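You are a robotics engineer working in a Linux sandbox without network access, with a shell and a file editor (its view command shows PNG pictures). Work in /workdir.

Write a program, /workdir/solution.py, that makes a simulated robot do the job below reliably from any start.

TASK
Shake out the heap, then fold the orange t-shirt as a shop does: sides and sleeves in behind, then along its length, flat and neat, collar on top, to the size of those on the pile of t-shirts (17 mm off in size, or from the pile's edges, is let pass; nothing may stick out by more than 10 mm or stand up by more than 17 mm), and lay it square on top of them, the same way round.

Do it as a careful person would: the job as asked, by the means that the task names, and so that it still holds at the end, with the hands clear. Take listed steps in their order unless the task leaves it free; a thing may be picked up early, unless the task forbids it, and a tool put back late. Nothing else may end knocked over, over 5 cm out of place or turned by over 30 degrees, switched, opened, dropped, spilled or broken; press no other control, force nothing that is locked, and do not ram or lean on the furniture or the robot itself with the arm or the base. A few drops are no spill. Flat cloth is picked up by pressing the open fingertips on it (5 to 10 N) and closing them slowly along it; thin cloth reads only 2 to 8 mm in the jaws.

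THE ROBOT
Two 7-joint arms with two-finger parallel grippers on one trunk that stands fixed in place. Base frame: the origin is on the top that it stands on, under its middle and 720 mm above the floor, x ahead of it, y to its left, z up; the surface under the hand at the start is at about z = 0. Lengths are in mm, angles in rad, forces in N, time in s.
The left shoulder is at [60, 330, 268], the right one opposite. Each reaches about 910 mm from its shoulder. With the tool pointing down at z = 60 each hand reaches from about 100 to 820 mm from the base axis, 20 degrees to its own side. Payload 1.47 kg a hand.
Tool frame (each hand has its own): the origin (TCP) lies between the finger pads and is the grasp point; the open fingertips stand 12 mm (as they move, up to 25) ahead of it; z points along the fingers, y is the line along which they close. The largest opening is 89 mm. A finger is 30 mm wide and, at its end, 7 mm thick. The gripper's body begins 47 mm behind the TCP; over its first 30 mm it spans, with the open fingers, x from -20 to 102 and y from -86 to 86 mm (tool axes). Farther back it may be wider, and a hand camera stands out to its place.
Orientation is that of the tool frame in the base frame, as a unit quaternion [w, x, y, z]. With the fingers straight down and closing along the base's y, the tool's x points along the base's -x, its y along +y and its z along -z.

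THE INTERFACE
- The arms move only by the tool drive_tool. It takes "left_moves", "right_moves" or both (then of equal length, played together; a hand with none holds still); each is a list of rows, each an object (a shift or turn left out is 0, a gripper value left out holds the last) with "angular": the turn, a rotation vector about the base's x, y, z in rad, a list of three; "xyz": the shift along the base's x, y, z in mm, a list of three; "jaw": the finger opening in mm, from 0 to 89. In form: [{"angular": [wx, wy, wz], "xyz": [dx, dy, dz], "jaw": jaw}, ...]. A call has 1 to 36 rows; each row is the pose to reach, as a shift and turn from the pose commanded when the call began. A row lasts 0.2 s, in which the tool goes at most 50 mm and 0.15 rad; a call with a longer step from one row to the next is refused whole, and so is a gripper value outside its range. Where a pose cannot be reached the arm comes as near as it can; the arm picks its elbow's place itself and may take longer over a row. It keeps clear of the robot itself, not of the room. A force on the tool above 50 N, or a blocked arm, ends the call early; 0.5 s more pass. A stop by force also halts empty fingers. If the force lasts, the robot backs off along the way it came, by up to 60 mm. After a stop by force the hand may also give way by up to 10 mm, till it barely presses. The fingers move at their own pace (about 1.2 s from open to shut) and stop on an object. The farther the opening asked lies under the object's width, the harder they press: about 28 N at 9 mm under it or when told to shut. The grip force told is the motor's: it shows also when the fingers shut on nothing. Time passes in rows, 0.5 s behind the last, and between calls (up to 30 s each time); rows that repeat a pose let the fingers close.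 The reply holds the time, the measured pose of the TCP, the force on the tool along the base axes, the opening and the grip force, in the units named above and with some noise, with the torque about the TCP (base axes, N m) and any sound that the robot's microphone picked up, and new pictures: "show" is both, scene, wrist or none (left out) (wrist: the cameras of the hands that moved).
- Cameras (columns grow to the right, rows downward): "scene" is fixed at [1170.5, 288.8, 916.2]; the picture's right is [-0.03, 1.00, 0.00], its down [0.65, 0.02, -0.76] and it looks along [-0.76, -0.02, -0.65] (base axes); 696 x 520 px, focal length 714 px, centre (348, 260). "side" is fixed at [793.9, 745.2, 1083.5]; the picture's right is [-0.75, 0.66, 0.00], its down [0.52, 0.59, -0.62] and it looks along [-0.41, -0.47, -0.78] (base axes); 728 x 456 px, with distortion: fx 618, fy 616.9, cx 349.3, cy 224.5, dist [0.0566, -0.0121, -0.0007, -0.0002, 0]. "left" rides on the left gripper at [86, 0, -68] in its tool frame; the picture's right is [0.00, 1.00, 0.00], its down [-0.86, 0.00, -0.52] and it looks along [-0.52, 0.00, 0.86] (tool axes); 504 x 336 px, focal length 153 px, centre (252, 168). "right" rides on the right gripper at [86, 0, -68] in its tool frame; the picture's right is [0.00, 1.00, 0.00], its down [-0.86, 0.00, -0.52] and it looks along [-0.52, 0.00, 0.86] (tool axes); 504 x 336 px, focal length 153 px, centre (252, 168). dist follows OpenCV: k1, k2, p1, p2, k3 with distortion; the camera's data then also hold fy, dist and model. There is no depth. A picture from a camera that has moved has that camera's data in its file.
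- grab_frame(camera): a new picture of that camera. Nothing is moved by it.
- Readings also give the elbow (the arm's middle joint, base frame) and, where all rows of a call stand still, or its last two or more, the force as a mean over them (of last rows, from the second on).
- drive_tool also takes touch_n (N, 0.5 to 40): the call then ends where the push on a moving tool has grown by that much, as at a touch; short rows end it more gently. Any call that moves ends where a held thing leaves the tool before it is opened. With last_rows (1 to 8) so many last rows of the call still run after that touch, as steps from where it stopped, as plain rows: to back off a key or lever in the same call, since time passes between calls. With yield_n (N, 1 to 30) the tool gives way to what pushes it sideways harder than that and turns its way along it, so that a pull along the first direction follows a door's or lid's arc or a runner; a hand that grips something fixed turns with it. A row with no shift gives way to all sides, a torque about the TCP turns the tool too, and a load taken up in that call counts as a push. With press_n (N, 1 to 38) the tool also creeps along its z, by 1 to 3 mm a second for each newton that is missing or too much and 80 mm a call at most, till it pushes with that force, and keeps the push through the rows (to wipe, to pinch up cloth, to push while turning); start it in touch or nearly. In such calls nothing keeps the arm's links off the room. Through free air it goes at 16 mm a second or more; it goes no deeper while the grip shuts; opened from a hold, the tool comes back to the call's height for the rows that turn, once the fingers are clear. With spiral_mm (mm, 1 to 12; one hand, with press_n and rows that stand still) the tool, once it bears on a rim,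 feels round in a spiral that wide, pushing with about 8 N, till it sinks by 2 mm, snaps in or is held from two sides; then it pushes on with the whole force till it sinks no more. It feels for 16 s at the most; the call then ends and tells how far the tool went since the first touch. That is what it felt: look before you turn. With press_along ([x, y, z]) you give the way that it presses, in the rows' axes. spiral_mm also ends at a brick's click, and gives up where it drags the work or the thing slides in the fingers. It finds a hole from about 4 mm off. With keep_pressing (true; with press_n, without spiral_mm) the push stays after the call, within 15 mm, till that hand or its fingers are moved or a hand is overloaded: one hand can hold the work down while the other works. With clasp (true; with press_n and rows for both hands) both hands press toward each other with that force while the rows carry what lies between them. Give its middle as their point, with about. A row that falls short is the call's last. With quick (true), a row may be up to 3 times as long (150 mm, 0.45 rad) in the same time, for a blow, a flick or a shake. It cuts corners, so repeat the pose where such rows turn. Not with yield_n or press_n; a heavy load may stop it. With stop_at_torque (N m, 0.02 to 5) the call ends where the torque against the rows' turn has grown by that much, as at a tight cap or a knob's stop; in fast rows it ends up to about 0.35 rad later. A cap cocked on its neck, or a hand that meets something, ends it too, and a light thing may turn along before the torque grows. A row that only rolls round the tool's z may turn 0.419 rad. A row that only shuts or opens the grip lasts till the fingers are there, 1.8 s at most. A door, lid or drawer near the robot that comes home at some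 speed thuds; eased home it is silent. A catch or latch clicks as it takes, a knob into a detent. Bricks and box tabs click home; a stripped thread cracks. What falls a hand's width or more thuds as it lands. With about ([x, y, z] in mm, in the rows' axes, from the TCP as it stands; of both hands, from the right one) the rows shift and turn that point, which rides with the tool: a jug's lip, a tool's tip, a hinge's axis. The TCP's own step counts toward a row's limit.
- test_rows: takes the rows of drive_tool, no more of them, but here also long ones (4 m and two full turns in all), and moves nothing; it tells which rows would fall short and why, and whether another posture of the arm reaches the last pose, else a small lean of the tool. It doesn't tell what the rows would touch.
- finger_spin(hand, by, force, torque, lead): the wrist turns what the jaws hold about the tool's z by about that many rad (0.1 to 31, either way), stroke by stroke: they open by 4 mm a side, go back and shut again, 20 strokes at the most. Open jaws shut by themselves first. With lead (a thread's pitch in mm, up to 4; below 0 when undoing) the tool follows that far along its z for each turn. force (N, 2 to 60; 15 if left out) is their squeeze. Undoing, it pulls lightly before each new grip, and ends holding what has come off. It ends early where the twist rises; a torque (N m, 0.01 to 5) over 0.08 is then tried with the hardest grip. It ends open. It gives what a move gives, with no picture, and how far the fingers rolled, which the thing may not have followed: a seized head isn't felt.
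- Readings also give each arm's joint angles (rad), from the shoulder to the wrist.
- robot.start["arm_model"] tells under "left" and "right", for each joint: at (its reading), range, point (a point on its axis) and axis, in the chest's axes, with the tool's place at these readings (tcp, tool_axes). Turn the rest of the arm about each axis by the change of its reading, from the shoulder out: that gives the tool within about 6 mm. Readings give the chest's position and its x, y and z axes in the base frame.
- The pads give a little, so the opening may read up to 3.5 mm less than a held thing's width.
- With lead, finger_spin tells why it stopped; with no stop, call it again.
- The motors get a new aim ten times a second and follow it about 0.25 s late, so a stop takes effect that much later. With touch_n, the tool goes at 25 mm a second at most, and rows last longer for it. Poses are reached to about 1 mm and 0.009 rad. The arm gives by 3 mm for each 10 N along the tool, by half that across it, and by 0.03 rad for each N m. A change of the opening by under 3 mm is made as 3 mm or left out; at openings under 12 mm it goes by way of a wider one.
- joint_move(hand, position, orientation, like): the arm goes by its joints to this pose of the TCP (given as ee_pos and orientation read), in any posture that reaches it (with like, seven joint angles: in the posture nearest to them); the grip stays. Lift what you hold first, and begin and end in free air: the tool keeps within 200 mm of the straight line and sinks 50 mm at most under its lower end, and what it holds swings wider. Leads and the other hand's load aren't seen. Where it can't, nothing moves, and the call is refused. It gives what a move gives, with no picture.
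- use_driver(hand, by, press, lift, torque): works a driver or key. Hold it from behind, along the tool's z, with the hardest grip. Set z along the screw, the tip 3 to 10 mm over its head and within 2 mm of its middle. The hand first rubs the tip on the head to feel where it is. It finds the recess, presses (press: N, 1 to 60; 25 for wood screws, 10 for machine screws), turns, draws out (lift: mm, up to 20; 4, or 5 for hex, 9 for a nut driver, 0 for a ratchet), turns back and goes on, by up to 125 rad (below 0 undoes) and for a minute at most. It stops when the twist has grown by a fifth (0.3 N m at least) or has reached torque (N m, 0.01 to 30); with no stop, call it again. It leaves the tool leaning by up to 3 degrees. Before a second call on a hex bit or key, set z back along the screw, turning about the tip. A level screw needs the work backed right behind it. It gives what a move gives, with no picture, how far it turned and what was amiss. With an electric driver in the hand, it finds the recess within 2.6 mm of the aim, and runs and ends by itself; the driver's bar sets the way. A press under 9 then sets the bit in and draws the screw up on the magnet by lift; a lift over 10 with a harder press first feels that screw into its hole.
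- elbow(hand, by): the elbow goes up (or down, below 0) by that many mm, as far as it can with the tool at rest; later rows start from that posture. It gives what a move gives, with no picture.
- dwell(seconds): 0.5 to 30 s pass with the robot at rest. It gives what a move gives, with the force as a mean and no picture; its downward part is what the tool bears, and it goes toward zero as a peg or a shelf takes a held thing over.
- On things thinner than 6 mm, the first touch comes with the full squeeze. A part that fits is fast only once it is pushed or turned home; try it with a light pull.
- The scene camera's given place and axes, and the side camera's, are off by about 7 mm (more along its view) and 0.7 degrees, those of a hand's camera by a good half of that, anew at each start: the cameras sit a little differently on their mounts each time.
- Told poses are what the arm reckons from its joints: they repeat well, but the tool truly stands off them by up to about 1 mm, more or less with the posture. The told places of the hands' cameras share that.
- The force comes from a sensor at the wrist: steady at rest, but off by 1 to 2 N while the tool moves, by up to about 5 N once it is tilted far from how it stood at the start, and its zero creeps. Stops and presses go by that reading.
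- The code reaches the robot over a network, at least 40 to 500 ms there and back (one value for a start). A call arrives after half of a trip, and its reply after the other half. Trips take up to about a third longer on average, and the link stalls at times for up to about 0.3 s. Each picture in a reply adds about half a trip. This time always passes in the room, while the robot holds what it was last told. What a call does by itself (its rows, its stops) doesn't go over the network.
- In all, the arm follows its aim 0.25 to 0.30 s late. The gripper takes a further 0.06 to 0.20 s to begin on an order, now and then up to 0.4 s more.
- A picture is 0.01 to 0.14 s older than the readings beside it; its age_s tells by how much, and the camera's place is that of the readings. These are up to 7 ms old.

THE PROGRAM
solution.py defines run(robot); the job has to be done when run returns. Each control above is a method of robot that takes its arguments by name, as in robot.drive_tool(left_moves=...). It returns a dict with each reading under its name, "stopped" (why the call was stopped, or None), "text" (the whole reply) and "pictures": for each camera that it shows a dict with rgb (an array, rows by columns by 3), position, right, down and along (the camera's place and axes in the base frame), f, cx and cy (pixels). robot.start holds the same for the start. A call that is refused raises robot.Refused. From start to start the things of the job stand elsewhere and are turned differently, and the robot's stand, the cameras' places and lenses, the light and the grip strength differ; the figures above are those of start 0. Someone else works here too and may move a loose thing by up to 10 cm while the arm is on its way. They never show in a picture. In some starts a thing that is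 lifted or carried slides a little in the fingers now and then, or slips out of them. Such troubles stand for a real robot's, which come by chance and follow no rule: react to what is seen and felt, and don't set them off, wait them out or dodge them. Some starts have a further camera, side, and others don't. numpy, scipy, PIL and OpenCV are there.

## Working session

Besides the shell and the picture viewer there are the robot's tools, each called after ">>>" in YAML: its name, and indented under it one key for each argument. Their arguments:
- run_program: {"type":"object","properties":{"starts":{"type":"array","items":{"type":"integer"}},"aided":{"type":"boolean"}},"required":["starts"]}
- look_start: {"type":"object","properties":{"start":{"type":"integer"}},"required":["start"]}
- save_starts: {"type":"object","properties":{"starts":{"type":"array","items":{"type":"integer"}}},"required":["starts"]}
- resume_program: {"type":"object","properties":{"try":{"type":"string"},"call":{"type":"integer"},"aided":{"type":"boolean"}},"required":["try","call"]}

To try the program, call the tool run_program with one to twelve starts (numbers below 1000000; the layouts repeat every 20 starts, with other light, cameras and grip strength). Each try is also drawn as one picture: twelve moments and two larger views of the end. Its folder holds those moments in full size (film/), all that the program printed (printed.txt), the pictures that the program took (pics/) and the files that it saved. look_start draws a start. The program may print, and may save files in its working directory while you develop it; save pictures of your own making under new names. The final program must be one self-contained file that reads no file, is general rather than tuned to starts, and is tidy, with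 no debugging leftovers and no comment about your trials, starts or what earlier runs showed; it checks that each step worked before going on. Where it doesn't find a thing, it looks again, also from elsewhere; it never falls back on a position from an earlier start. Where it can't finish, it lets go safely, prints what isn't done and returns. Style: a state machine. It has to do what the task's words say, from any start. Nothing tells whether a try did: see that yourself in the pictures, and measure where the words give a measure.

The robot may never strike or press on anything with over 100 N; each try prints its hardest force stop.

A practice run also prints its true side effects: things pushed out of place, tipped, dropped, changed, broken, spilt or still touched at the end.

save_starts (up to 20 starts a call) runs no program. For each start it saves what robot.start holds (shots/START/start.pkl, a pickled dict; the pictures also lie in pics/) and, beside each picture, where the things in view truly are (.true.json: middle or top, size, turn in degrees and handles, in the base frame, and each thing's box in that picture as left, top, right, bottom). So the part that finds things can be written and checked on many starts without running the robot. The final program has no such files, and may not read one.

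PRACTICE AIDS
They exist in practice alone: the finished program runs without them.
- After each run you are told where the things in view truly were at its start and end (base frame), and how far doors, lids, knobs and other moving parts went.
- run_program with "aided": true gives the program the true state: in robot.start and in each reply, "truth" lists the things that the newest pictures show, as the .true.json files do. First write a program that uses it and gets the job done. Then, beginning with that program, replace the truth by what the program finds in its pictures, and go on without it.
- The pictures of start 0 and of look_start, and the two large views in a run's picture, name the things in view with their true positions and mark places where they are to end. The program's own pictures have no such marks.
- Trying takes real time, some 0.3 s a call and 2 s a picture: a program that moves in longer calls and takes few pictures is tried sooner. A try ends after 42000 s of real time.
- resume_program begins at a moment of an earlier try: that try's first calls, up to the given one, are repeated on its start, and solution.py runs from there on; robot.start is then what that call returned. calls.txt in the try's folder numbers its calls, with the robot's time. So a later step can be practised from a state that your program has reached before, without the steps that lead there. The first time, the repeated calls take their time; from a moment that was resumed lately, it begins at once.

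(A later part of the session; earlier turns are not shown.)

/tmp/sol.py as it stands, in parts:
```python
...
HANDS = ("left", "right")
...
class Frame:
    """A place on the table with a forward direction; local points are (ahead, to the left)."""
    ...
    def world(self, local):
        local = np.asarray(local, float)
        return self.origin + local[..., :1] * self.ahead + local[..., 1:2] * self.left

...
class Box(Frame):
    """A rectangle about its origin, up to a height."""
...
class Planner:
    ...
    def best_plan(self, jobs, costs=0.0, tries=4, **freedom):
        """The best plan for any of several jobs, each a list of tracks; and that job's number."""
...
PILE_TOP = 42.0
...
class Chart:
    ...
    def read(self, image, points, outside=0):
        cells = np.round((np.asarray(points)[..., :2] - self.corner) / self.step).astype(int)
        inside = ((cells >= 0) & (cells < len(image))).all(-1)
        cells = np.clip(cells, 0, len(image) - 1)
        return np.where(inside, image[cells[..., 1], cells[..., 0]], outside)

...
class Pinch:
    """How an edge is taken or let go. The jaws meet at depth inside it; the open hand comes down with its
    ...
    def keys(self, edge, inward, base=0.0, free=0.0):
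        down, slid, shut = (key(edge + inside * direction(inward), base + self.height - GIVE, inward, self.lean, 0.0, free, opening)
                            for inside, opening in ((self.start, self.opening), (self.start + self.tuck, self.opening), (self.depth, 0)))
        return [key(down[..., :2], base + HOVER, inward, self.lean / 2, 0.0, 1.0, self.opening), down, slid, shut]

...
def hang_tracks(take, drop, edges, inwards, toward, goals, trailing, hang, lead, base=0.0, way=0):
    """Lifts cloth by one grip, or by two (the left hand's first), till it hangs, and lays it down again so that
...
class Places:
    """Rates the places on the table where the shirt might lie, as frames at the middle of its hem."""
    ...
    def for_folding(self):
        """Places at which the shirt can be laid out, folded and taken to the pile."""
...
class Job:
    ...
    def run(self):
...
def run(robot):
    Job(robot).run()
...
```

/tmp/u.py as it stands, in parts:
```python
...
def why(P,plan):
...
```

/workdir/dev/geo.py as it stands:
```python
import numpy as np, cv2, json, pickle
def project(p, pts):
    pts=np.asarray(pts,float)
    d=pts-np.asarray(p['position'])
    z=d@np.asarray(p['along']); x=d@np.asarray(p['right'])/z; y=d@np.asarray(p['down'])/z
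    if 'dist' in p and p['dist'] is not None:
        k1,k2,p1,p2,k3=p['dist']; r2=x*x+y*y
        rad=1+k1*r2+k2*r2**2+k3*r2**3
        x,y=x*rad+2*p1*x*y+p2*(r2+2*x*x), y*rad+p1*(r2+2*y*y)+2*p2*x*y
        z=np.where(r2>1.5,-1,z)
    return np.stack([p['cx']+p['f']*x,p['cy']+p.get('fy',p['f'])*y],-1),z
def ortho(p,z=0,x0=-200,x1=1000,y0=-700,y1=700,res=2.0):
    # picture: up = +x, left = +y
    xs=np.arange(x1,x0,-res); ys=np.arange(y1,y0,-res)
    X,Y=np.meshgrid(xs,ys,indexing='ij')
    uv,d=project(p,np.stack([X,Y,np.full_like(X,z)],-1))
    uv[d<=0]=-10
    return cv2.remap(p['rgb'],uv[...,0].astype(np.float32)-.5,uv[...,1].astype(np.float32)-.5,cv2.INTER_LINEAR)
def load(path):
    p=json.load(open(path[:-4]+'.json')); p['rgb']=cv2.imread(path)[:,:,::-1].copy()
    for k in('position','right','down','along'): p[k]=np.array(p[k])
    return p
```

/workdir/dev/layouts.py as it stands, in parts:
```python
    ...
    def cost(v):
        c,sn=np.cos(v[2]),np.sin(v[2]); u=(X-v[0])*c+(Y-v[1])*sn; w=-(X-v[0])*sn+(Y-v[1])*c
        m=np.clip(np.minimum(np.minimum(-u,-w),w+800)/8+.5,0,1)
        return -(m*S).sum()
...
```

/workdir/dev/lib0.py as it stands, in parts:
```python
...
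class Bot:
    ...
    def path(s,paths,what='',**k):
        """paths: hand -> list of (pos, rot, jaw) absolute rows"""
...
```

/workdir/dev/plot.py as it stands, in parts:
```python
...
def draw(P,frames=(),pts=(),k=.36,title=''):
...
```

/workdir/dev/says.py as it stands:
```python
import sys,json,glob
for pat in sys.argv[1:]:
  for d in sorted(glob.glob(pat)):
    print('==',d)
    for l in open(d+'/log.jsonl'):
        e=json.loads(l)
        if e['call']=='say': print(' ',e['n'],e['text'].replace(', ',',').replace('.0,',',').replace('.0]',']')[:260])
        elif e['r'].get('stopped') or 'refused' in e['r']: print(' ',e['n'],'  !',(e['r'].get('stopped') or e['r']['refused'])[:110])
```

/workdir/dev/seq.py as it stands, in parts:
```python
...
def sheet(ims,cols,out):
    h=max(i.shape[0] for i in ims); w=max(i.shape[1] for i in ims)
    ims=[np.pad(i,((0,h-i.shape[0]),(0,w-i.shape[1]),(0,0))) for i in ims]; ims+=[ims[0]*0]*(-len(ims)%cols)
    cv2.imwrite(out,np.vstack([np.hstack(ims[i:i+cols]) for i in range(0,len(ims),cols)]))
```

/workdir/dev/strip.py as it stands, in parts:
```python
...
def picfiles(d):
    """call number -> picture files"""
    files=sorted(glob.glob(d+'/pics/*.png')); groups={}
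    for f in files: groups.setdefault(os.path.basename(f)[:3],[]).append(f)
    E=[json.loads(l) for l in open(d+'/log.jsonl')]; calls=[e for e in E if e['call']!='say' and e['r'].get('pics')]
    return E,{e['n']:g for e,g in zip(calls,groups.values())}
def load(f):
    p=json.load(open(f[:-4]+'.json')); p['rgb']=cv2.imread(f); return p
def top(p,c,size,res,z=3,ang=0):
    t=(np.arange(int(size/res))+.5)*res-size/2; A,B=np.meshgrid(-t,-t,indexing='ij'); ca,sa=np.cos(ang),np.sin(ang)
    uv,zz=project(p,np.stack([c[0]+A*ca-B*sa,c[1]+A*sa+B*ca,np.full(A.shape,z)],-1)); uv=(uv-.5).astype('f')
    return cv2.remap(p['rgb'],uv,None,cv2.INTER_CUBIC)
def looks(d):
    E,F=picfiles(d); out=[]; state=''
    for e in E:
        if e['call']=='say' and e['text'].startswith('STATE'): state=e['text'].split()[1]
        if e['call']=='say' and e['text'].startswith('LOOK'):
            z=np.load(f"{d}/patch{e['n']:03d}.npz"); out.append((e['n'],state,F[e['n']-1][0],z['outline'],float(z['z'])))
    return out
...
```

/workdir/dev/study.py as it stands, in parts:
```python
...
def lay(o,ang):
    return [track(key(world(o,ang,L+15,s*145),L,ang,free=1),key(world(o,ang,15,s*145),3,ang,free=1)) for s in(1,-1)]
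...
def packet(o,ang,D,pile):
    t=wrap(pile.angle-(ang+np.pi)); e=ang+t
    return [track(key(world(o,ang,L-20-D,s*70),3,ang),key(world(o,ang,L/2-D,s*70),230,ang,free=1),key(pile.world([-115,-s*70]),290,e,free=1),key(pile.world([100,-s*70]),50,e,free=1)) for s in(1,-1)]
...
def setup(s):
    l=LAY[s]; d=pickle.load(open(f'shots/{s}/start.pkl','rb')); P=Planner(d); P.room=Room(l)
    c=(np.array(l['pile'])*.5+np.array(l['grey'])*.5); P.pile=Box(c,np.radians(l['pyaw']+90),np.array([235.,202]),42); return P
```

```bash
cd /workdir; cat dev/study.py dev/env.py; cat > /tmp/lay.py <<'E'
exec(open('/tmp/u.py').read().split("PL={")[0])
ims=[]
for s in range(20):
    P=setup(s); t=time.time(); pl=Places(P); places,cost=pl.for_folding(); i=np.argmin(cost); F=Frame(places.origin[i],places.angle[i])
    print(s,'pile',np.round(P.pile.origin),round(np.degrees(P.pile.angle)),'place',np.round(F.origin),round(np.degrees(F.angle)),'cost',round(cost[i]),f'{time.time()-t:.0f}s',flush=True)
    ims.append(draw(P,[F],k=.26,title=str(s)))
sheet(ims,'view/lay.png',5)
E
python3 /tmp/lay.py
```

```text
import sys; sys.path.insert(0,'dev')
from env import *; exec(source('abc'))
class Room:
    def __init__(s,l):
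        s.F=Frame(np.array(l['corner']),l['ang'])
        s.table=Box(s.F.world([-800,-400]),l['ang'],np.array([1600,800.]))
        s.rack=Box(s.F.world([-520-400,400]),l['ang'],np.array([800,800.]))
    def furniture_distance(s,p): return s.rack.distance(p)
W,L,FW=318,440,189
def world(o,ang,a,b): return o+np.asarray(a)[...,None]*direction(ang)+np.asarray(b)[...,None]*left_of(direction(ang))
def lay(o,ang):
    return [track(key(world(o,ang,L+15,s*145),L,ang,free=1),key(world(o,ang,15,s*145),3,ang,free=1)) for s in(1,-1)]
def side(o,ang,s):
    out=[]
    for a,b in((20,148),(365,205)):
        h=b-94
        out.append(track(key(world(o,ang,a,s*b),60,ang+np.pi/2),key(world(o,ang,a,s*b),3,ang+np.pi/2),key(world(o,ang,a,s*94),h*.8,ang+np.pi/2),key(world(o,ang,a,s*(94-h)),10,ang+np.pi/2)))
    return out
def half(o,ang,D):
    return [track(key(world(o,ang,12,s*70),3,ang),key(world(o,ang,12-D,s*70),15,ang),key(world(o,ang,L/2-D,s*70),190,ang,free=1),key(world(o,ang,L-25-D,s*70),20,ang,free=1)) for s in(1,-1)]
def packet(o,ang,D,pile):
    t=wrap(pile.angle-(ang+np.pi)); e=ang+t
    return [track(key(world(o,ang,L-20-D,s*70),3,ang),key(world(o,ang,L/2-D,s*70),230,ang,free=1),key(pile.world([-115,-s*70]),290,e,free=1),key(pile.world([100,-s*70]),50,e,free=1)) for s in(1,-1)]
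def cloth_cost(o,ang,room,pile):
    def pts(A,B): 
        a,b=np.meshgrid(A,B); return world(o[:,None],ang[:,None],a.ravel(),b.ravel())
    def robot(p): return np.minimum(np.minimum(length(p-[60,330]),length(p-[60,-330]))-66,length(p-[5,0])-50)
    strip=pts(np.linspace(0,L,16),[-94,-30,30,94]); flap=pts(np.linspace(0,L-20,16),[-159,159]); sl=pts([300,360,420],[-225,225]); gr=np.concatenate([pts([20],[-148,148]),pts([365],[-200,200])],1)
    m=lambda x:np.maximum(x,0).max(1)
    hard=m(5-pile.distance(strip))+m(room.table.distance(strip)+10)+m(5-robot(np.concatenate([strip,flap,gr],1)))+m(room.table.distance(gr)+8)+m(25-pile.distance(gr))
    soft=.25*m(-pile.distance(flap))+.25*m(room.table.distance(flap))+.15*m(-pile.distance(sl))+.15*m(room.table.distance(sl))+.2*m(-robot(sl))
    return hard,soft

def why(P,plan):
    out=[]; B={}
    for h,q,f in zip(plan.hands,plan.postures,plan.turns):
        arm=P.arms[h]; b=arm.balls(q); B[h]=b; mv=arm.ball_link>=2; c,r,fi=b[:,mv],arm.radii[mv],arm.is_finger[mv]; bot=c[...,2]-r
        g=dict(joint=arm.joint_room(q)-6,self=arm.self_gap(b)-15,post=ball_gap(c,r,*P.post)-12,room=np.maximum(P.room.furniture_distance(c)-r-10,bot-FURNITURE_TOP)[:,arm.ball_link[mv]>2].min(-1))
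        gap=np.maximum(P.pile.distance(c)-r,bot-P.pile.top); g['pile']=np.where(fi,4*gap+40,2*gap-4).min(-1); g['table']=np.where(fi,np.inf,2*bot-4).min(-1)
        for k,v in g.items():
            if v.min()<10: i=v.argmin(); out.append(f"{h[0]}{int(f)} {k} {v.min():.0f}@{i}/{len(v)} p{np.round(arm.pose(q[i:i+1])[0][0]).tolist()} q{np.round(q[i],1).tolist()}".replace('.0,',',').replace(', ',','))
    for h in HANDS: B.setdefault(h,P.arms[h].balls(plan.starts[h]))
    v=P.between_arms(B)
    if v.min()<10: out.append(f'arms {v.min():.0f}@{v.argmin()}/{len(v)}')
    return f'{plan.margin:.0f} {[h[0]+str(int(f)) for h,f in zip(plan.hands,plan.turns)]} '+' ; '.join(out)
def setup(s):
    l=LAY[s]; d=pickle.load(open(f'shots/{s}/start.pkl','rb')); P=Planner(d); P.room=Room(l)
    c=(np.array(l['pile'])*.5+np.array(l['grey'])*.5); P.pile=Box(c,np.radians(l['pyaw']+90),np.array([235.,202]),42); return P
import sys,json,pickle,time,glob; sys.path.insert(0,'/workdir/dev')
import numpy as np
LAY={int(k):v for k,v in json.load(open('/workdir/dev/layouts.json')).items()}
def source(parts='abc'):
    return ''.join(open(f).read() for f in sorted(glob.glob('/workdir/src/?_*.py')) if f.split('/')[-1][0] in parts)
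0 pile [440. -10.] 88 place [228. 189.] 264 cost 83 11s
1 pile [ 275. -136.] 33 place [495.  74.] 168 cost 57 13s
2 pile [667.  21.] 92 place [385.  70.] 270 cost 3 13s
3 pile [410.   9.] 90 place [220. 190.] 270 cost 121 15s
4 pile [226. -83.] 66 place [486.  40.] 150 cost 94 15s
5 pile [ 373. -208.] 53 place [499.  53.] 186 cost 27 14s
6 pile [ 252. -192.] 37 place [489. -23.] 162 cost 86 13s
7 pile [613.  18.] 110 place [443.  54.] 216 cost 17 12s
8 pile [ 282. -170.] 78 place [495.  44.] 168 cost 71 15s
9 pile [ 278. -176.] 40 place [495.  59.] 168 cost 25 12s
10 pile [ 294. -196.] 43 place [56. 22.] 18 cost 50 13s
11 pile [ 273. -193.] 16 place [495.  59.] 168 cost 6 12s
12 pile [ 282. -160.] 22 place [495.  44.] 168 cost 23 10s
13 pile [ 274. -256.] 3 place [ 438. -104.] 108 cost 11 13s
14 pile [ 231. -160.] 51 place [501. -65.] 150 cost 120 11s
15 pile [ 308. -214.] 45 place [74. -5.] 30 cost 69 11s
16 pile [ 270. -208.] 55 place [41. 67.] 18 cost 65 11s
17 pile [ 205. -134.] 62 place [134. 155.] 330 cost 130 11s
18 pile [ 388. -210.] 50 place [530.  45.] 180 cost 26 10s
19 pile [ 326. -226.] 39 place [499.   7.] 174 cost 56 9s
```

View /workdir/view/lay.png

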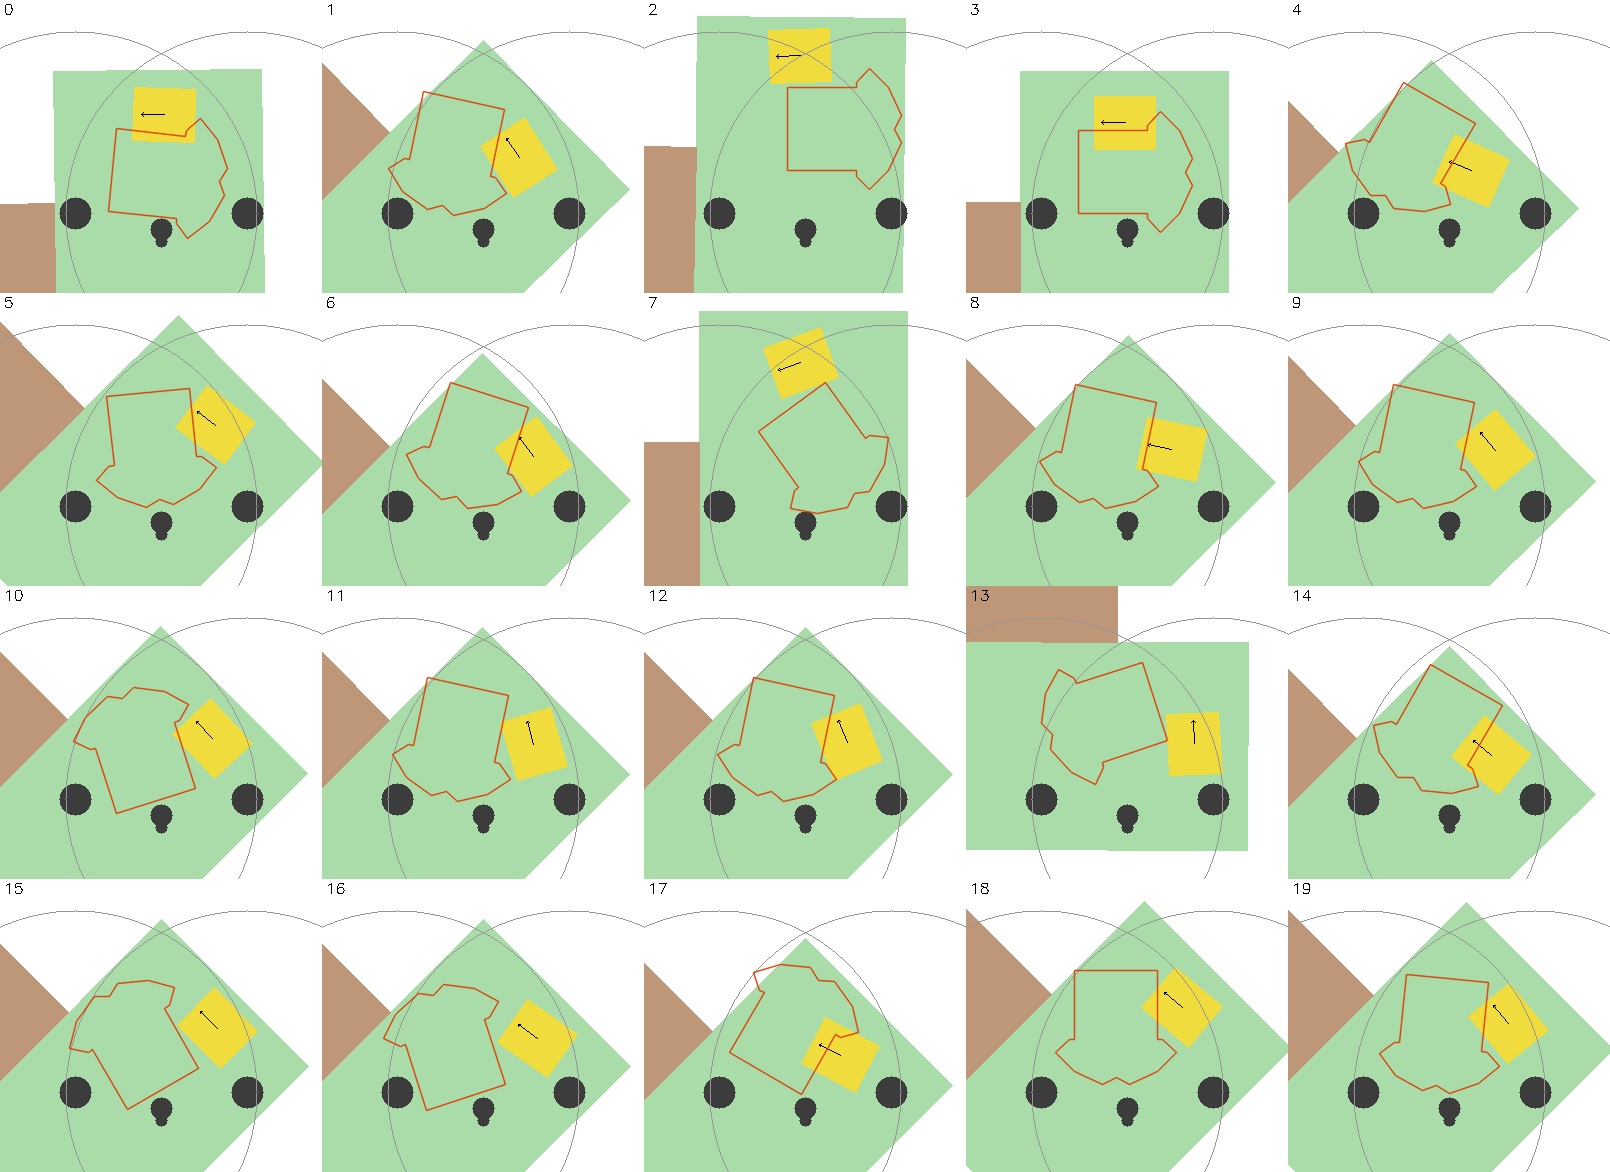

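```bash
cd /workdir; cat > /tmp/oe.py <<'E'
exec(open('/tmp/u.py').read().split("PL={")[0])
def stack_tracks(packet,pile,grips,lean,end=1):
    take=Pinch(50,12,32,0,.2); drop=Pinch(40,0,32,0,lean,14); inward=np.pi*(end>0); jobs=[]
    for order in (grips,grips[::-1]):
        tr=hang_tracks(take,drop,[packet.world(g) for g in order],[packet.angle+inward]*2,packet.angle+inward,[pile.world(np.multiply(g,[1,-1])) for g in order],pile.angle+inward,190,5,PILE_TOP)
        for t in tr: t[...,6,4]=t[...,7,4]*(end>0); t[...,5,4]=t[...,7,4]/3*(end>0)
        jobs.append(tr)
    return jobs
PK={0:[(200,0,270),(220,-50,180),(230,0,180)],2:[(385,-180,270),(385,-80,270),(380,0,216),(360,0,180)],13:[(420,200,108),(420,120,108),(400,100,150)]}; PK[3]=PK[0]; PK[7]=PK[2]
for s in map(int,sys.argv[1:]):
    P=setup(s); print('==',s,np.round(P.pile.origin),round(np.degrees(P.pile.angle)))
    for x,y,a in PK.get(s,[(330,80,168),(400,70,168)]):
        pk=Box(np.array([x,y*1.]),np.radians(a),np.array([222,183.]))
        for end,lean in((1,.6),(-1,.45)):
            p,n=P.best_plan(stack_tracks(pk,P.pile,[[end*105,62],[end*105,-62]],lean,end),orders=[HANDS]); print('  ',(x,y,a),end,why(P,p),np.round([k[-4,4:6] for k in p.keys.values()],2).ravel(),flush=True)
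E
(python3 /tmp/oe.py 0 1 2 3 4 5 6 7 8 9 > /tmp/o1.txt &  python3 /tmp/oe.py 10 11 12 13 14 15 16 17 18 19 > /tmp/o2.txt; wait); cat /tmp/o1.txt /tmp/o2.txt | cut -c1-150
```

```text
== 0 [440. -10.] 88
   (200, 0, 270) 1 11/1 lr  [ 0.61 -0.26 -0.59 -0.32]
   (200, 0, 270) -1 12/1 lr  [-0.45 -0.25  0.45 -0.25]
   (220, -50, 180) 1 -37/4 lr l:post -8@1.0 l:room -32@0.0 arms -37@3.0 [ 0.75  0.14 -0.41  0.56]
   (220, -50, 180) -1 -4/4 lr l:pile -4@3.0 r:pile -4@2.0 [-0.44  0.27 -0.46 -0.27]
   (230, 0, 180) 1 -29/6 lr l:room -17@0.0 r:post -17@1.0 arms -29@2.0 [ 0.77  0.17 -0.41  0.58]
   (230, 0, 180) -1 -40/5 lr l:pile -16@2.0 r:pile -40@2.0 [-0.44  0.27 -0.46 -0.27]
== 1 [ 275. -136.] 33
   (330, 80, 168) 1 -14/2 lr l:self -2@1.0 r:miss 4@1.0 arms -14@2.0 [-0.6  -0.28 -0.6   0.28]
   (330, 80, 168) -1 11/3 lr  [-0.4   0.52 -0.45 -0.12]
   (400, 70, 168) 1 6/1 lr  [-0.6  -0.27 -0.59  0.29]
   (400, 70, 168) -1 8/3 lr  [-0.27  0.47 -0.44 -0.15]
== 2 [667.  21.] 92
   (385, -180, 270) 1 12/2 lr  [ 0.69  0.54  0.45 -0.43]
   (385, -180, 270) -1 11/1 lr  [ 0.42 -0.19 -0.5  -0.32]
   (385, -80, 270) 1 13/3 lr  [ 0.77  0.52  0.49 -0.34]
   (385, -80, 270) -1 13/2 lr  [ 0.34 -0.21 -0.44 -0.34]
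   (380, 0, 216) 1 13/3 lr  [ 0.71  0.36  0.43 -0.46]
   (380, 0, 216) -1 13/2 lr  [-0.31  0.5  -0.6  -0.22]
   (360, 0, 180) 1 -44/8 lr arms -44@1.0 [ 0.69 -0.36 -0.46 -0.08]
   (360, 0, 180) -1 13/2 lr  [-0.3   0.44 -0.58 -0.41]
== 3 [410.   9.] 90
   (200, 0, 270) 1 11/1 lr  [ 0.6  -0.25 -0.6  -0.27]
   (200, 0, 270) -1 9/1 lr  [-0.45 -0.25  0.45 -0.25]
   (220, -50, 180) 1 -38/7 lr l:post -8@1.0 l:room -31@0.0 arms -36@3.0 [ 0.5   0.07 -0.26  0.77]
   (220, -50, 180) -1 -99/7 lr r:joint 3@4.0 r:pile -99@1.0 r:miss 3@8.0 arms -64@0.5 [-0.37 -0.41 -0.39  0.33]
   (230, 0, 180) 1 -29/7 lr l:room -17@0.0 r:post -18@1.0 arms -29@2.0 [ 0.49 -0.04 -0.3   0.71]
   (230, 0, 180) -1 -99/7 lr l:room -0@0.0 l:pile -99@2.0 r:pile -99@2.0 r:miss -5@5.3 [-0.39  0.42 -0.48 -0.32]
== 4 [226. -83.] 66
   (330, 80, 168) 1 -63/5 lr l:joint -3@3.0 r:joint -39@1.0 r:pile -63@1.0 arms -3@1.0 [ 0.53  0.35  0.6  -0.45]
   (330, 80, 168) -1 -54/6 lr l:post -56@6.8 r:joint 2@4.0 arms -6@9.5 [-0.68  0.62 -0.54 -0.28]
   (400, 70, 168) 1 -10/2 lr l:joint 2@10.0 r:pile -10@3.0 arms -1@2.0 [-0.55 -0.43 -0.63  0.45]
   (400, 70, 168) -1 -57/8 lr l:joint -9@9.0 l:post -45@10.0 arms -15@9.0 [0.35 0.13 0.6  0.33]
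== 5 [ 373. -208.] 53
   (330, 80, 168) 1 -10/2 lr r:miss 3@1.0 arms -10@2.0 [-0.62 -0.3  -0.6   0.28]
   (330, 80, 168) -1 13/3 lr  [-0.34  0.11 -0.52 -0.4 ]
   (400, 70, 168) 1 12/1 lr  [-0.61 -0.3  -0.59  0.29]
   (400, 70, 168) -1 3/3 lr  [-0.41  0.05 -0.39 -0.46]
== 6 [ 252. -192.] 37
   (330, 80, 168) 1 -14/2 lr l:self -2@1.0 arms -14@2.0 [-0.6  -0.28 -0.6   0.28]
   (330, 80, 168) -1 3/3 lr arms 3@9.0 [-0.21  0.41 -0.4   0.01]
   (400, 70, 168) 1 5/4 lr r:miss 3@1.0 [ 0.61  0.5  -0.53  0.55]
   (400, 70, 168) -1 9/4 lr  [-0.17  0.46 -0.33  0.01]
== 7 [613.  18.] 110
   (385, -180, 270) 1 -28/6 lr arms -28@3.0 [-0.53  0.6   0.57  0.51]
   (385, -180, 270) -1 13/1 lr  [-0.42 -0.41 -0.52  0.31]
   (385, -80, 270) 1 10/5 lr l:miss -11@6.0 [ 0.78  0.27  0.33 -0.4 ]
   (385, -80, 270) -1 13/2 lr  [-0.46 -0.53 -0.54  0.26]
   (380, 0, 216) 1 10/8 lr  [-0.52  0.61  0.54  0.53]
   (380, 0, 216) -1 -5/5 lr r:pile -5@3.0 [-0.18  0.35 -0.77 -0.19]
   (360, 0, 180) 1 -66/4 lr arms -66@3.0 [ 0.6  -0.25 -0.6  -0.25]
   (360, 0, 180) -1 -4/6 lr l:pile -4@3.0 [-0.28  0.36 -0.59 -0.7 ]
== 8 [ 282. -170.] 78
   (330, 80, 168) 1 -17/6 lr l:joint 0@3.0 r:joint -18@1.0 arms 3@2.0 [ 0.63  0.24  0.6  -0.33]
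   (330, 80, 168) -1 -7/3 lr  [-0.28 -0.07 -0.39 -0.55]
   (400, 70, 168) 1 3/7 lr  [-0.66 -0.17 -0.54  0.66]
   (400, 70, 168) -1 -5/6 lr arms 3@9.0 [-0.3  -0.14  0.07  0.65]
== 9 [ 278. -176.] 40
   (330, 80, 168) 1 -14/2 lr l:self -2@1.0 arms -14@2.0 [-0.6  -0.28 -0.6   0.28]
   (330, 80, 168) -1 9/3 lr  [-0.21  0.51 -0.4  -0.06]
   (400, 70, 168) 1 12/4 lr  [ 0.62  0.49 -0.51  0.56]
   (400, 70, 168) -1 5/2 lr  [-0.29  0.38 -0.47 -0.25]
== 10 [ 294. -196.] 43
   (330, 80, 168) 1 -13/2 lr r:miss 0@1.0 arms -13@2.0 [-0.6  -0.28 -0.6   0.28]
   (330, 80, 168) -1 7/4 lr  [-0.17  0.27 -0.55 -0.61]
   (400, 70, 168) 1 9/4 lr  [ 0.58  0.51 -0.54  0.55]
   (400, 70, 168) -1 3/3 lr arms 3@9.0 [-0.17  0.35 -0.38 -0.37]
== 11 [ 273. -193.] 16
   (330, 80, 168) 1 -14/2 lr l:self -1@1.0 r:miss 3@1.0 arms -14@2.0 [-0.6  -0.28 -0.6   0.28]
   (330, 80, 168) -1 9/2 lr  [-0.45  0.25 -0.45 -0.25]
   (400, 70, 168) 1 10/1 lr  [-0.6  -0.28 -0.59  0.29]
   (400, 70, 168) -1 9/2 lr  [-0.45  0.25 -0.45 -0.25]
== 12 [ 282. -160.] 22
   (330, 80, 168) 1 -13/2 lr r:miss -0@1.0 arms -13@2.0 [-0.6  -0.28 -0.6   0.28]
   (330, 80, 168) -1 9/2 lr  [-0.45  0.25 -0.45 -0.25]
   (400, 70, 168) 1 11/1 lr  [-0.6  -0.28 -0.6   0.28]
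   (400, 70, 168) -1 9/2 lr  [-0.45  0.25 -0.45 -0.25]
== 13 [ 274. -256.] 3
   (420, 200, 108) 1 9/2 lr  [-0.6  -0.26 -0.56  0.33]
   (420, 200, 108) -1 4/6 lr  [-0.4   0.5   0.64  0.42]
   (420, 120, 108) 1 10/3 lr  [-0.6  -0.25 -0.58  0.32]
   (420, 120, 108) -1 4/7 lr  [-0.4   0.51  0.56  0.35]
   (400, 100, 150) 1 7/1 lr  [-0.62 -0.24 -0.54  0.35]
   (400, 100, 150) -1 4/5 lr  [-0.32  0.44 -0.74 -0.45]
== 14 [ 231. -160.] 51
   (330, 80, 168) 1 -8/2 lr l:joint 3@3.0 l:self -7@1.0 arms -8@2.0 [-0.64 -0.35 -0.6   0.27]
   (330, 80, 168) -1 -59/5 lr l:joint -1@6.0 l:post -57@10.0 l:room -2@4.0 r:joint 1@4.0 arms -20@9.0 [ 0.25 -0.02 -0.46 -0.17]
   (400, 70, 168) 1 9/2 lr  [-0.64 -0.34 -0.59  0.28]
   (400, 70, 168) -1 6/9 lr  [-0.21  0.58  0.4   0.16]
== 15 [ 308. -214.] 45
   (330, 80, 168) 1 -13/2 lr l:self -2@1.0 arms -13@2.0 [-0.6  -0.28 -0.6   0.28]
   (330, 80, 168) -1 9/4 lr  [-0.2   0.47 -0.44 -0.25]
   (400, 70, 168) 1 13/4 lr  [ 0.62  0.51 -0.46  0.5 ]
   (400, 70, 168) -1 11/5 lr  [-0.05 -0.03  0.46  0.51]
== 16 [ 270. -208.] 55
   (330, 80, 168) 1 -6/3 lr l:self -2@1.0 arms -6@2.0 [-0.67 -0.36 -0.6   0.27]
   (330, 80, 168) -1 -6/5 lr arms -6@9.0 [ 0.07 -0.07 -0.42 -0.31]
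   (400, 70, 168) 1 6/3 lr  [ 0.59  0.29  0.6  -0.28]
   (400, 70, 168) -1 -38/14 lr l:joint -18@9.0 l:post 0@9.0 arms -38@9.0 [ 0.17  0.49 -0.39 -0.51]
== 17 [ 205. -134.] 62
   (330, 80, 168) 1 -7/3 lr l:self -4@1.0 r:miss 4@3.7 arms -7@2.0 [-0.62 -0.45 -0.61  0.46]
   (330, 80, 168) -1 -54/7 lr l:joint -10@9.0 l:post -49@6.8 l:room -8@4.0 arms -26@9.0 [0.23 0.07 0.46 0.11]
   (400, 70, 168) 1 2/5 lr r:joint 2@1.0 [ 0.51  0.37  0.71 -0.28]
   (400, 70, 168) -1 -53/6 lr l:post -33@6.8 r:joint 3@4.0 arms -20@9.0 [-0.48  0.76 -0.33  0.16]
== 18 [ 388. -210.] 50
   (330, 80, 168) 1 -14/2 lr l:self -2@1.0 r:miss -0@3.3 arms -14@2.0 [-0.6  -0.28 -0.6   0.28]
   (330, 80, 168) -1 12/4 lr  [-0.44  0.01 -0.47 -0.51]
   (400, 70, 168) 1 2/4 lr r:joint 2@1.0 [-0.6  -0.25  0.6  -0.25]
   (400, 70, 168) -1 5/3 lr  [-0.31  0.2  -0.46 -0.32]
== 19 [ 326. -226.] 39
   (330, 80, 168) 1 -14/2 lr l:self -1@1.0 arms -14@2.0 [-0.6  -0.28 -0.6   0.28]
   (330, 80, 168) -1 10/4 lr  [-0.28  0.4  -0.46 -0.25]
   (400, 70, 168) 1 3/1 lr  [-0.62 -0.23 -0.56  0.34]
   (400, 70, 168) -1 6/4 lr  [-0.21  0.22 -0.48 -0.38]
```

```bash
cd /workdir; cat > dev/stereo.py <<'E'
"""stereo.py out run... : height map of the stacked shirt from the last look and its sidestep"""
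import sys; sys.path.insert(0,'/workdir/dev')
from strip import *
from scipy import ndimage as ni
def pile_of(E):
    d=None
    for e in E:
        if e['call']=='say' and e['text'].startswith('square_up'): d=eval(e['text'][10:])
        if e['call']=='say' and e['text'].startswith('STATE inspect'): return np.array(d['origin']),np.radians(d['angle'])
def heights(A,B,c,a,size=300,res=1.5,zs=np.arange(-10,110,2.),win=7):
    def t(p,z):
        g=top(p,c,size,res,z,a).astype('f'); g=np.log(g[...,2]+g[...,1]+8); g=cv2.GaussianBlur(g,(0,0),.8)-cv2.GaussianBlur(g,(0,0),5); return g/np.sqrt(cv2.GaussianBlur(g*g,(0,0),4)+1e-5)
    C=np.array([cv2.GaussianBlur((t(A,z)-t(B,z))**2,(0,0),win) for z in zs]); i=C.argmin(0).clip(1,len(zs)-2); y,x=np.indices(i.shape)
    l,m,r=C[i-1,y,x],C[i,y,x],C[i+1,y,x]; return zs[i]+((l-r)/(2*(l+r-2*m)+1e-9)).clip(-1,1)*(zs[1]-zs[0])
if __name__=='__main__':
  rows=[]
  for d in sys.argv[2:]:
    E,F=picfiles(d); c,a=pile_of(E); n,state,f,o,z=[l for l in looks(d) if l[1]=='check'][0]; cam=f.split('_')[-1]
    g=[x for k,v in F.items() if k>n for x in v if x.endswith(cam)][0]; A,B=load(f),load(g)
    H=heights(A,B,c,a); im=top(A,c,300,1.5,62,a); r=im.astype('f')+4; m=ni.binary_erosion(ni.binary_fill_holes(ni.binary_opening(np.log(r[...,2]/r[...,1])>.3,iterations=2)),iterations=6); m[:,:38]=m[:,-38:]=m[:22]=m[-22:]=False
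    print(d,np.round(np.percentile(H[m],[10,25,50,75,90,99])),'true top',[e['text'].split('top')[-1] for e in E if e['call']=='say' and 'TRUE stacked' in e['text']][:1])
    col=cv2.applyColorMap(((H-40)*255/50).clip(0,255).astype('u1'),cv2.COLORMAP_JET); col[~m]//=4
    rows.append(cv2.resize(np.vstack([im,col]),None,fx=1.5,fy=1.5))
  cv2.imwrite(sys.argv[1],np.hstack(rows))
E
python3 dev/stereo.py view/a.png runs/012_start51 runs/012_start87 runs/012_start62 runs/012_start39
```

```text
runs/012_start51 [55. 63. 67. 72. 76. 79.] true top [' 81.0 open 0.3']
runs/012_start87 [55. 58. 63. 68. 72. 76.] true top [' 83.0 open 0.31']
runs/012_start62 [62. 72. 75. 77. 79. 84.] true top [' 77.0 open 0.31']
runs/012_start39 [52. 57. 62. 65. 68. 71.] true top [' 76.0 open 0.31']
```

View /workdir/view/a.png

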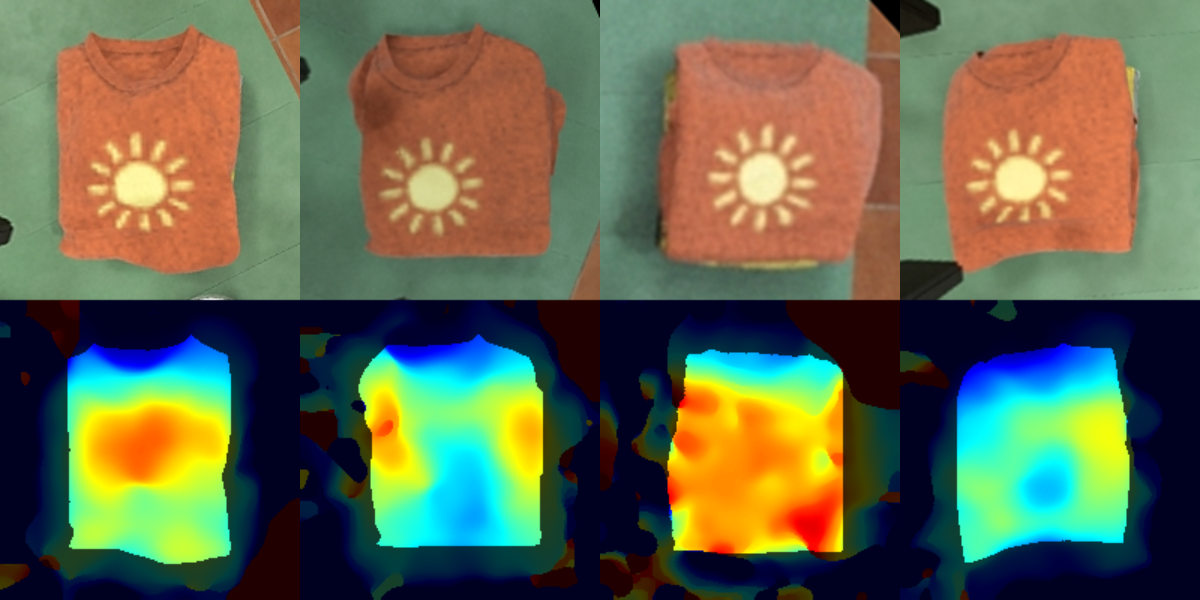

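```bash
cd /workdir; COLS=6 OUT=1 python3 dev/strip.py view/a.png 600 2.2 1:2 runs/012_* runs/011_*; python3 dev/says.py 'runs/012_*' | grep -E "^==|PLAN|LOOK" | awk '/^==/{n=0;print;next} {n++; if(n>=2&&n<=5)print}' | cut -c1-130; python3 - <<'E'
import json,glob,collections
c=collections.defaultdict(list)
for f in sorted(glob.glob('/workdir/shots/*/pics/*.true.json')):
    s=int(f.split('/')[3])
    for t in json.load(open(f))['things']:
        if 't-shirt' not in t['name']: c[(s,t['name'])]=t.get('centre')
print(sorted(c.items()))
E
```

```text
== runs/012_start25
  25 PLAN 1/-9 lr l:self 1@6.5 from [[455,-16],[651,-12]] to [[8,135],[269,-155]] lean/pitch [[-0,0,-0.03,0.21],[0,-0,0.01,-0.29]]
  46 LOOK area 88281 print 0
  46 PLAN 4/60 lr  from [[168,224],[352,24]] to [[476,186],[504,-85]] lean/pitch [[0,-0.01,0.47,-0.28],[0,-0.06,0.39,-0.1]]
  66 LOOK area 138942 print 0
== runs/012_start26
  24 PLAN 18/25 lr  from [[318,57],[515,39]] to [[110,34],[400,-227]] lean/pitch [[0,-0,0,-0],[0,-0,0,-0]]
  46 LOOK area 93555 print 0
  46 PLAN 14/115 lr  from [[254,170],[472,-5]] to [[546,93],[432,-163]] lean/pitch [[0,0,0.45,-0],[0,0,-0.45,0]]
  67 LOOK area 140962 print 0
== runs/012_start30
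  24 PLAN 12/0 lr  from [[423,33],[616,5]] to [[85,-69],[473,-110]] lean/pitch [[0,-0,0,-0],[0,-0.01,0,-0]]
  46 LOOK area 84904 print 0
  46 PLAN 12/106 lr  from [[141,125],[419,84]] to [[531,142],[473,-133]] lean/pitch [[0,-0.07,0.27,-0.01],[0,-0.04,0.41,0.02]]
  67 LOOK area 139064 print 0
== runs/012_start33
  24 PLAN 26/-24 lr  from [[465,-189],[595,-338]] to [[521,297],[602,-85]] lean/pitch [[0,0,0,0],[0,-0,0,-0]]
  45 LOOK area 103408 print 1370
  45 PLAN 11/-23 lr  from [[313,197],[621,-79]] to [[521,297],[602,-85]] lean/pitch [[0,0,0,0],[0,-0,0,-0]]
  66 LOOK area 95746 print 0
== runs/012_start39
  23 PLAN 9/-9 lr  from [[494,-17],[674,-94]] to [[66,58],[404,-137]] lean/pitch [[0,-0,0,-0],[0,-0.01,0,-0]]
  44 LOOK area 86661 print 0
  44 PLAN 9/89 lr  from [[193,203],[433,59]] to [[546,126],[488,-148]] lean/pitch [[0,0,0.5,-0.09],[0,0.04,0.38,-0.03]]
  65 LOOK area 135909 print 0
== runs/012_start48
  24 PLAN 19/10 lr  from [[426,3],[621,-20]] to [[95,109],[385,-152]] lean/pitch [[0,-0,0,-0],[0,-0.01,0,-0]]
  45 LOOK area 90540 print 0
  45 PLAN 11/98 lr  from [[251,236],[463,53]] to [[501,201],[443,-73]] lean/pitch [[0,0,0.45,-0],[0,-0.06,0.32,-0.16]]
  67 LOOK area 143397 print 0
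== runs/012_start49
  23 PLAN 18/-1 lr  from [[395,84],[583,30]] to [[79,98],[395,-131]] lean/pitch [[0,-0,0,-0],[0,-0.01,0,-0]]
  44 LOOK area 82442 print 1287
  44 PLAN 6/97 lr  from [[452,68],[217,226]] to [[525,164],[438,-105]] lean/pitch [[0,-0.13,-0.47,0.19],[0,-0.48,-0.32,0.08]]
  66 LOOK area 143811 print 1708
== runs/012_start51
  23 PLAN 30/-3 lr  from [[358,95],[547,37]] to [[170,49],[460,-212]] lean/pitch [[0,-0,0,-0],[0,-0,0,-0]]
  44 LOOK area 81565 print 680
  44 PLAN 12/85 lr  from [[329,172],[536,-22]] to [[525,164],[438,-105]] lean/pitch [[0,0,0.45,-0],[0,0.01,-0.46,-0.07]]
  65 LOOK area 144706 print 0
== runs/012_start55
  24 PLAN 8/-8 lr  from [[349,67],[547,48]] to [[85,-75],[475,-75]] lean/pitch [[0,-0,0,-0],[0,-0,0,-0]]
  47 LOOK area 86371 print 608
  47 PLAN 5/118 lr  from [[123,116],[404,113]] to [[491,216],[491,-66]] lean/pitch [[0,-0.07,0.35,-0.18],[0,-0.02,0.44,-0.03]]
  68 LOOK area 142960 print 0
== runs/012_start62
  24 PLAN 9/0 lr  from [[733,344],[602,195]] to [[422,126],[651,-190]] lean/pitch [[0,0.2,0,0],[-0,-0,0,0]]
  45 LOOK area 89840 print 0
  45 PLAN 3/15 lr l:joint 3@9.0 from [[291,-50],[466,-273]] to [[526,46],[244,46]] lean/pitch [[0,-0.01,-0.25,-0.05],[0,0,0.45,-0]
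  66 LOOK area 143408 print 0
== runs/012_start67
  24 PLAN 2/5 lr l:room 2@3.0 from [[752,332],[600,205]] to [[336,125],[597,-165]] lean/pitch [[0,0.49,-0,0],[-0,0,0,0]]
  45 LOOK area 93089 print 0
  45 PLAN 10/58 lr  from [[216,-73],[409,-265]] to [[76,-105],[186,-354]] lean/pitch [[0,0,-0.21,0.14],[0,-0.06,-0.36,0.27]]
  66 LOOK area 142240 print 0
== runs/012_start87
  24 PLAN 3/4 lr l:room 3@3.0 from [[751,334],[602,207]] to [[515,112],[133,31]] lean/pitch [[0,0.48,0,0],[-0,0,0,0]]
  45 LOOK area 104634 print 1690
  45 PLAN 6/17 lr  from [[507,-106],[238,-184]] to [[466,146],[192,88]] lean/pitch [[0,-0,0.45,0],[0,-0,0.45,0]]
  66 LOOK area 141188 print 0
[((1, 'apple'), [387.0, 538.0, 79.0]), ((2, 'apple'), [97.0, 652.0, 78.0]), ((4, 'apple'), [383.0, 681.0, 78.0]), ((5, 'apple'), [458.0, 468.0, 79.0]), ((6, 'apple'), [383.0, 611.0, 78.0]), ((7, 'apple'), [189.0, 653.0, 78.0]), ((8, 'apple'), [387.0, 538.0, 79.0]), ((9, 'apple'), [319.0, 606.0, 76.0]), ((10, 'apple'), [454.0, 611.0, 78.0]), ((12, 'apple'), [387.0, 538.0, 79.0]), ((14, 'apple'), [383.0, 611.0, 78.0]), ((15, 'apple'), [387.0, 538.0, 79.0]), ((16, 'apple'), [319.0, 606.0, 76.0]), ((17, 'apple'), [318.0, 675.0, 78.0]), ((18, 'apple'), [458.0, 468.0, 79.0]), ((19, 'apple'), [458.0, 468.0, 79.0])]
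```

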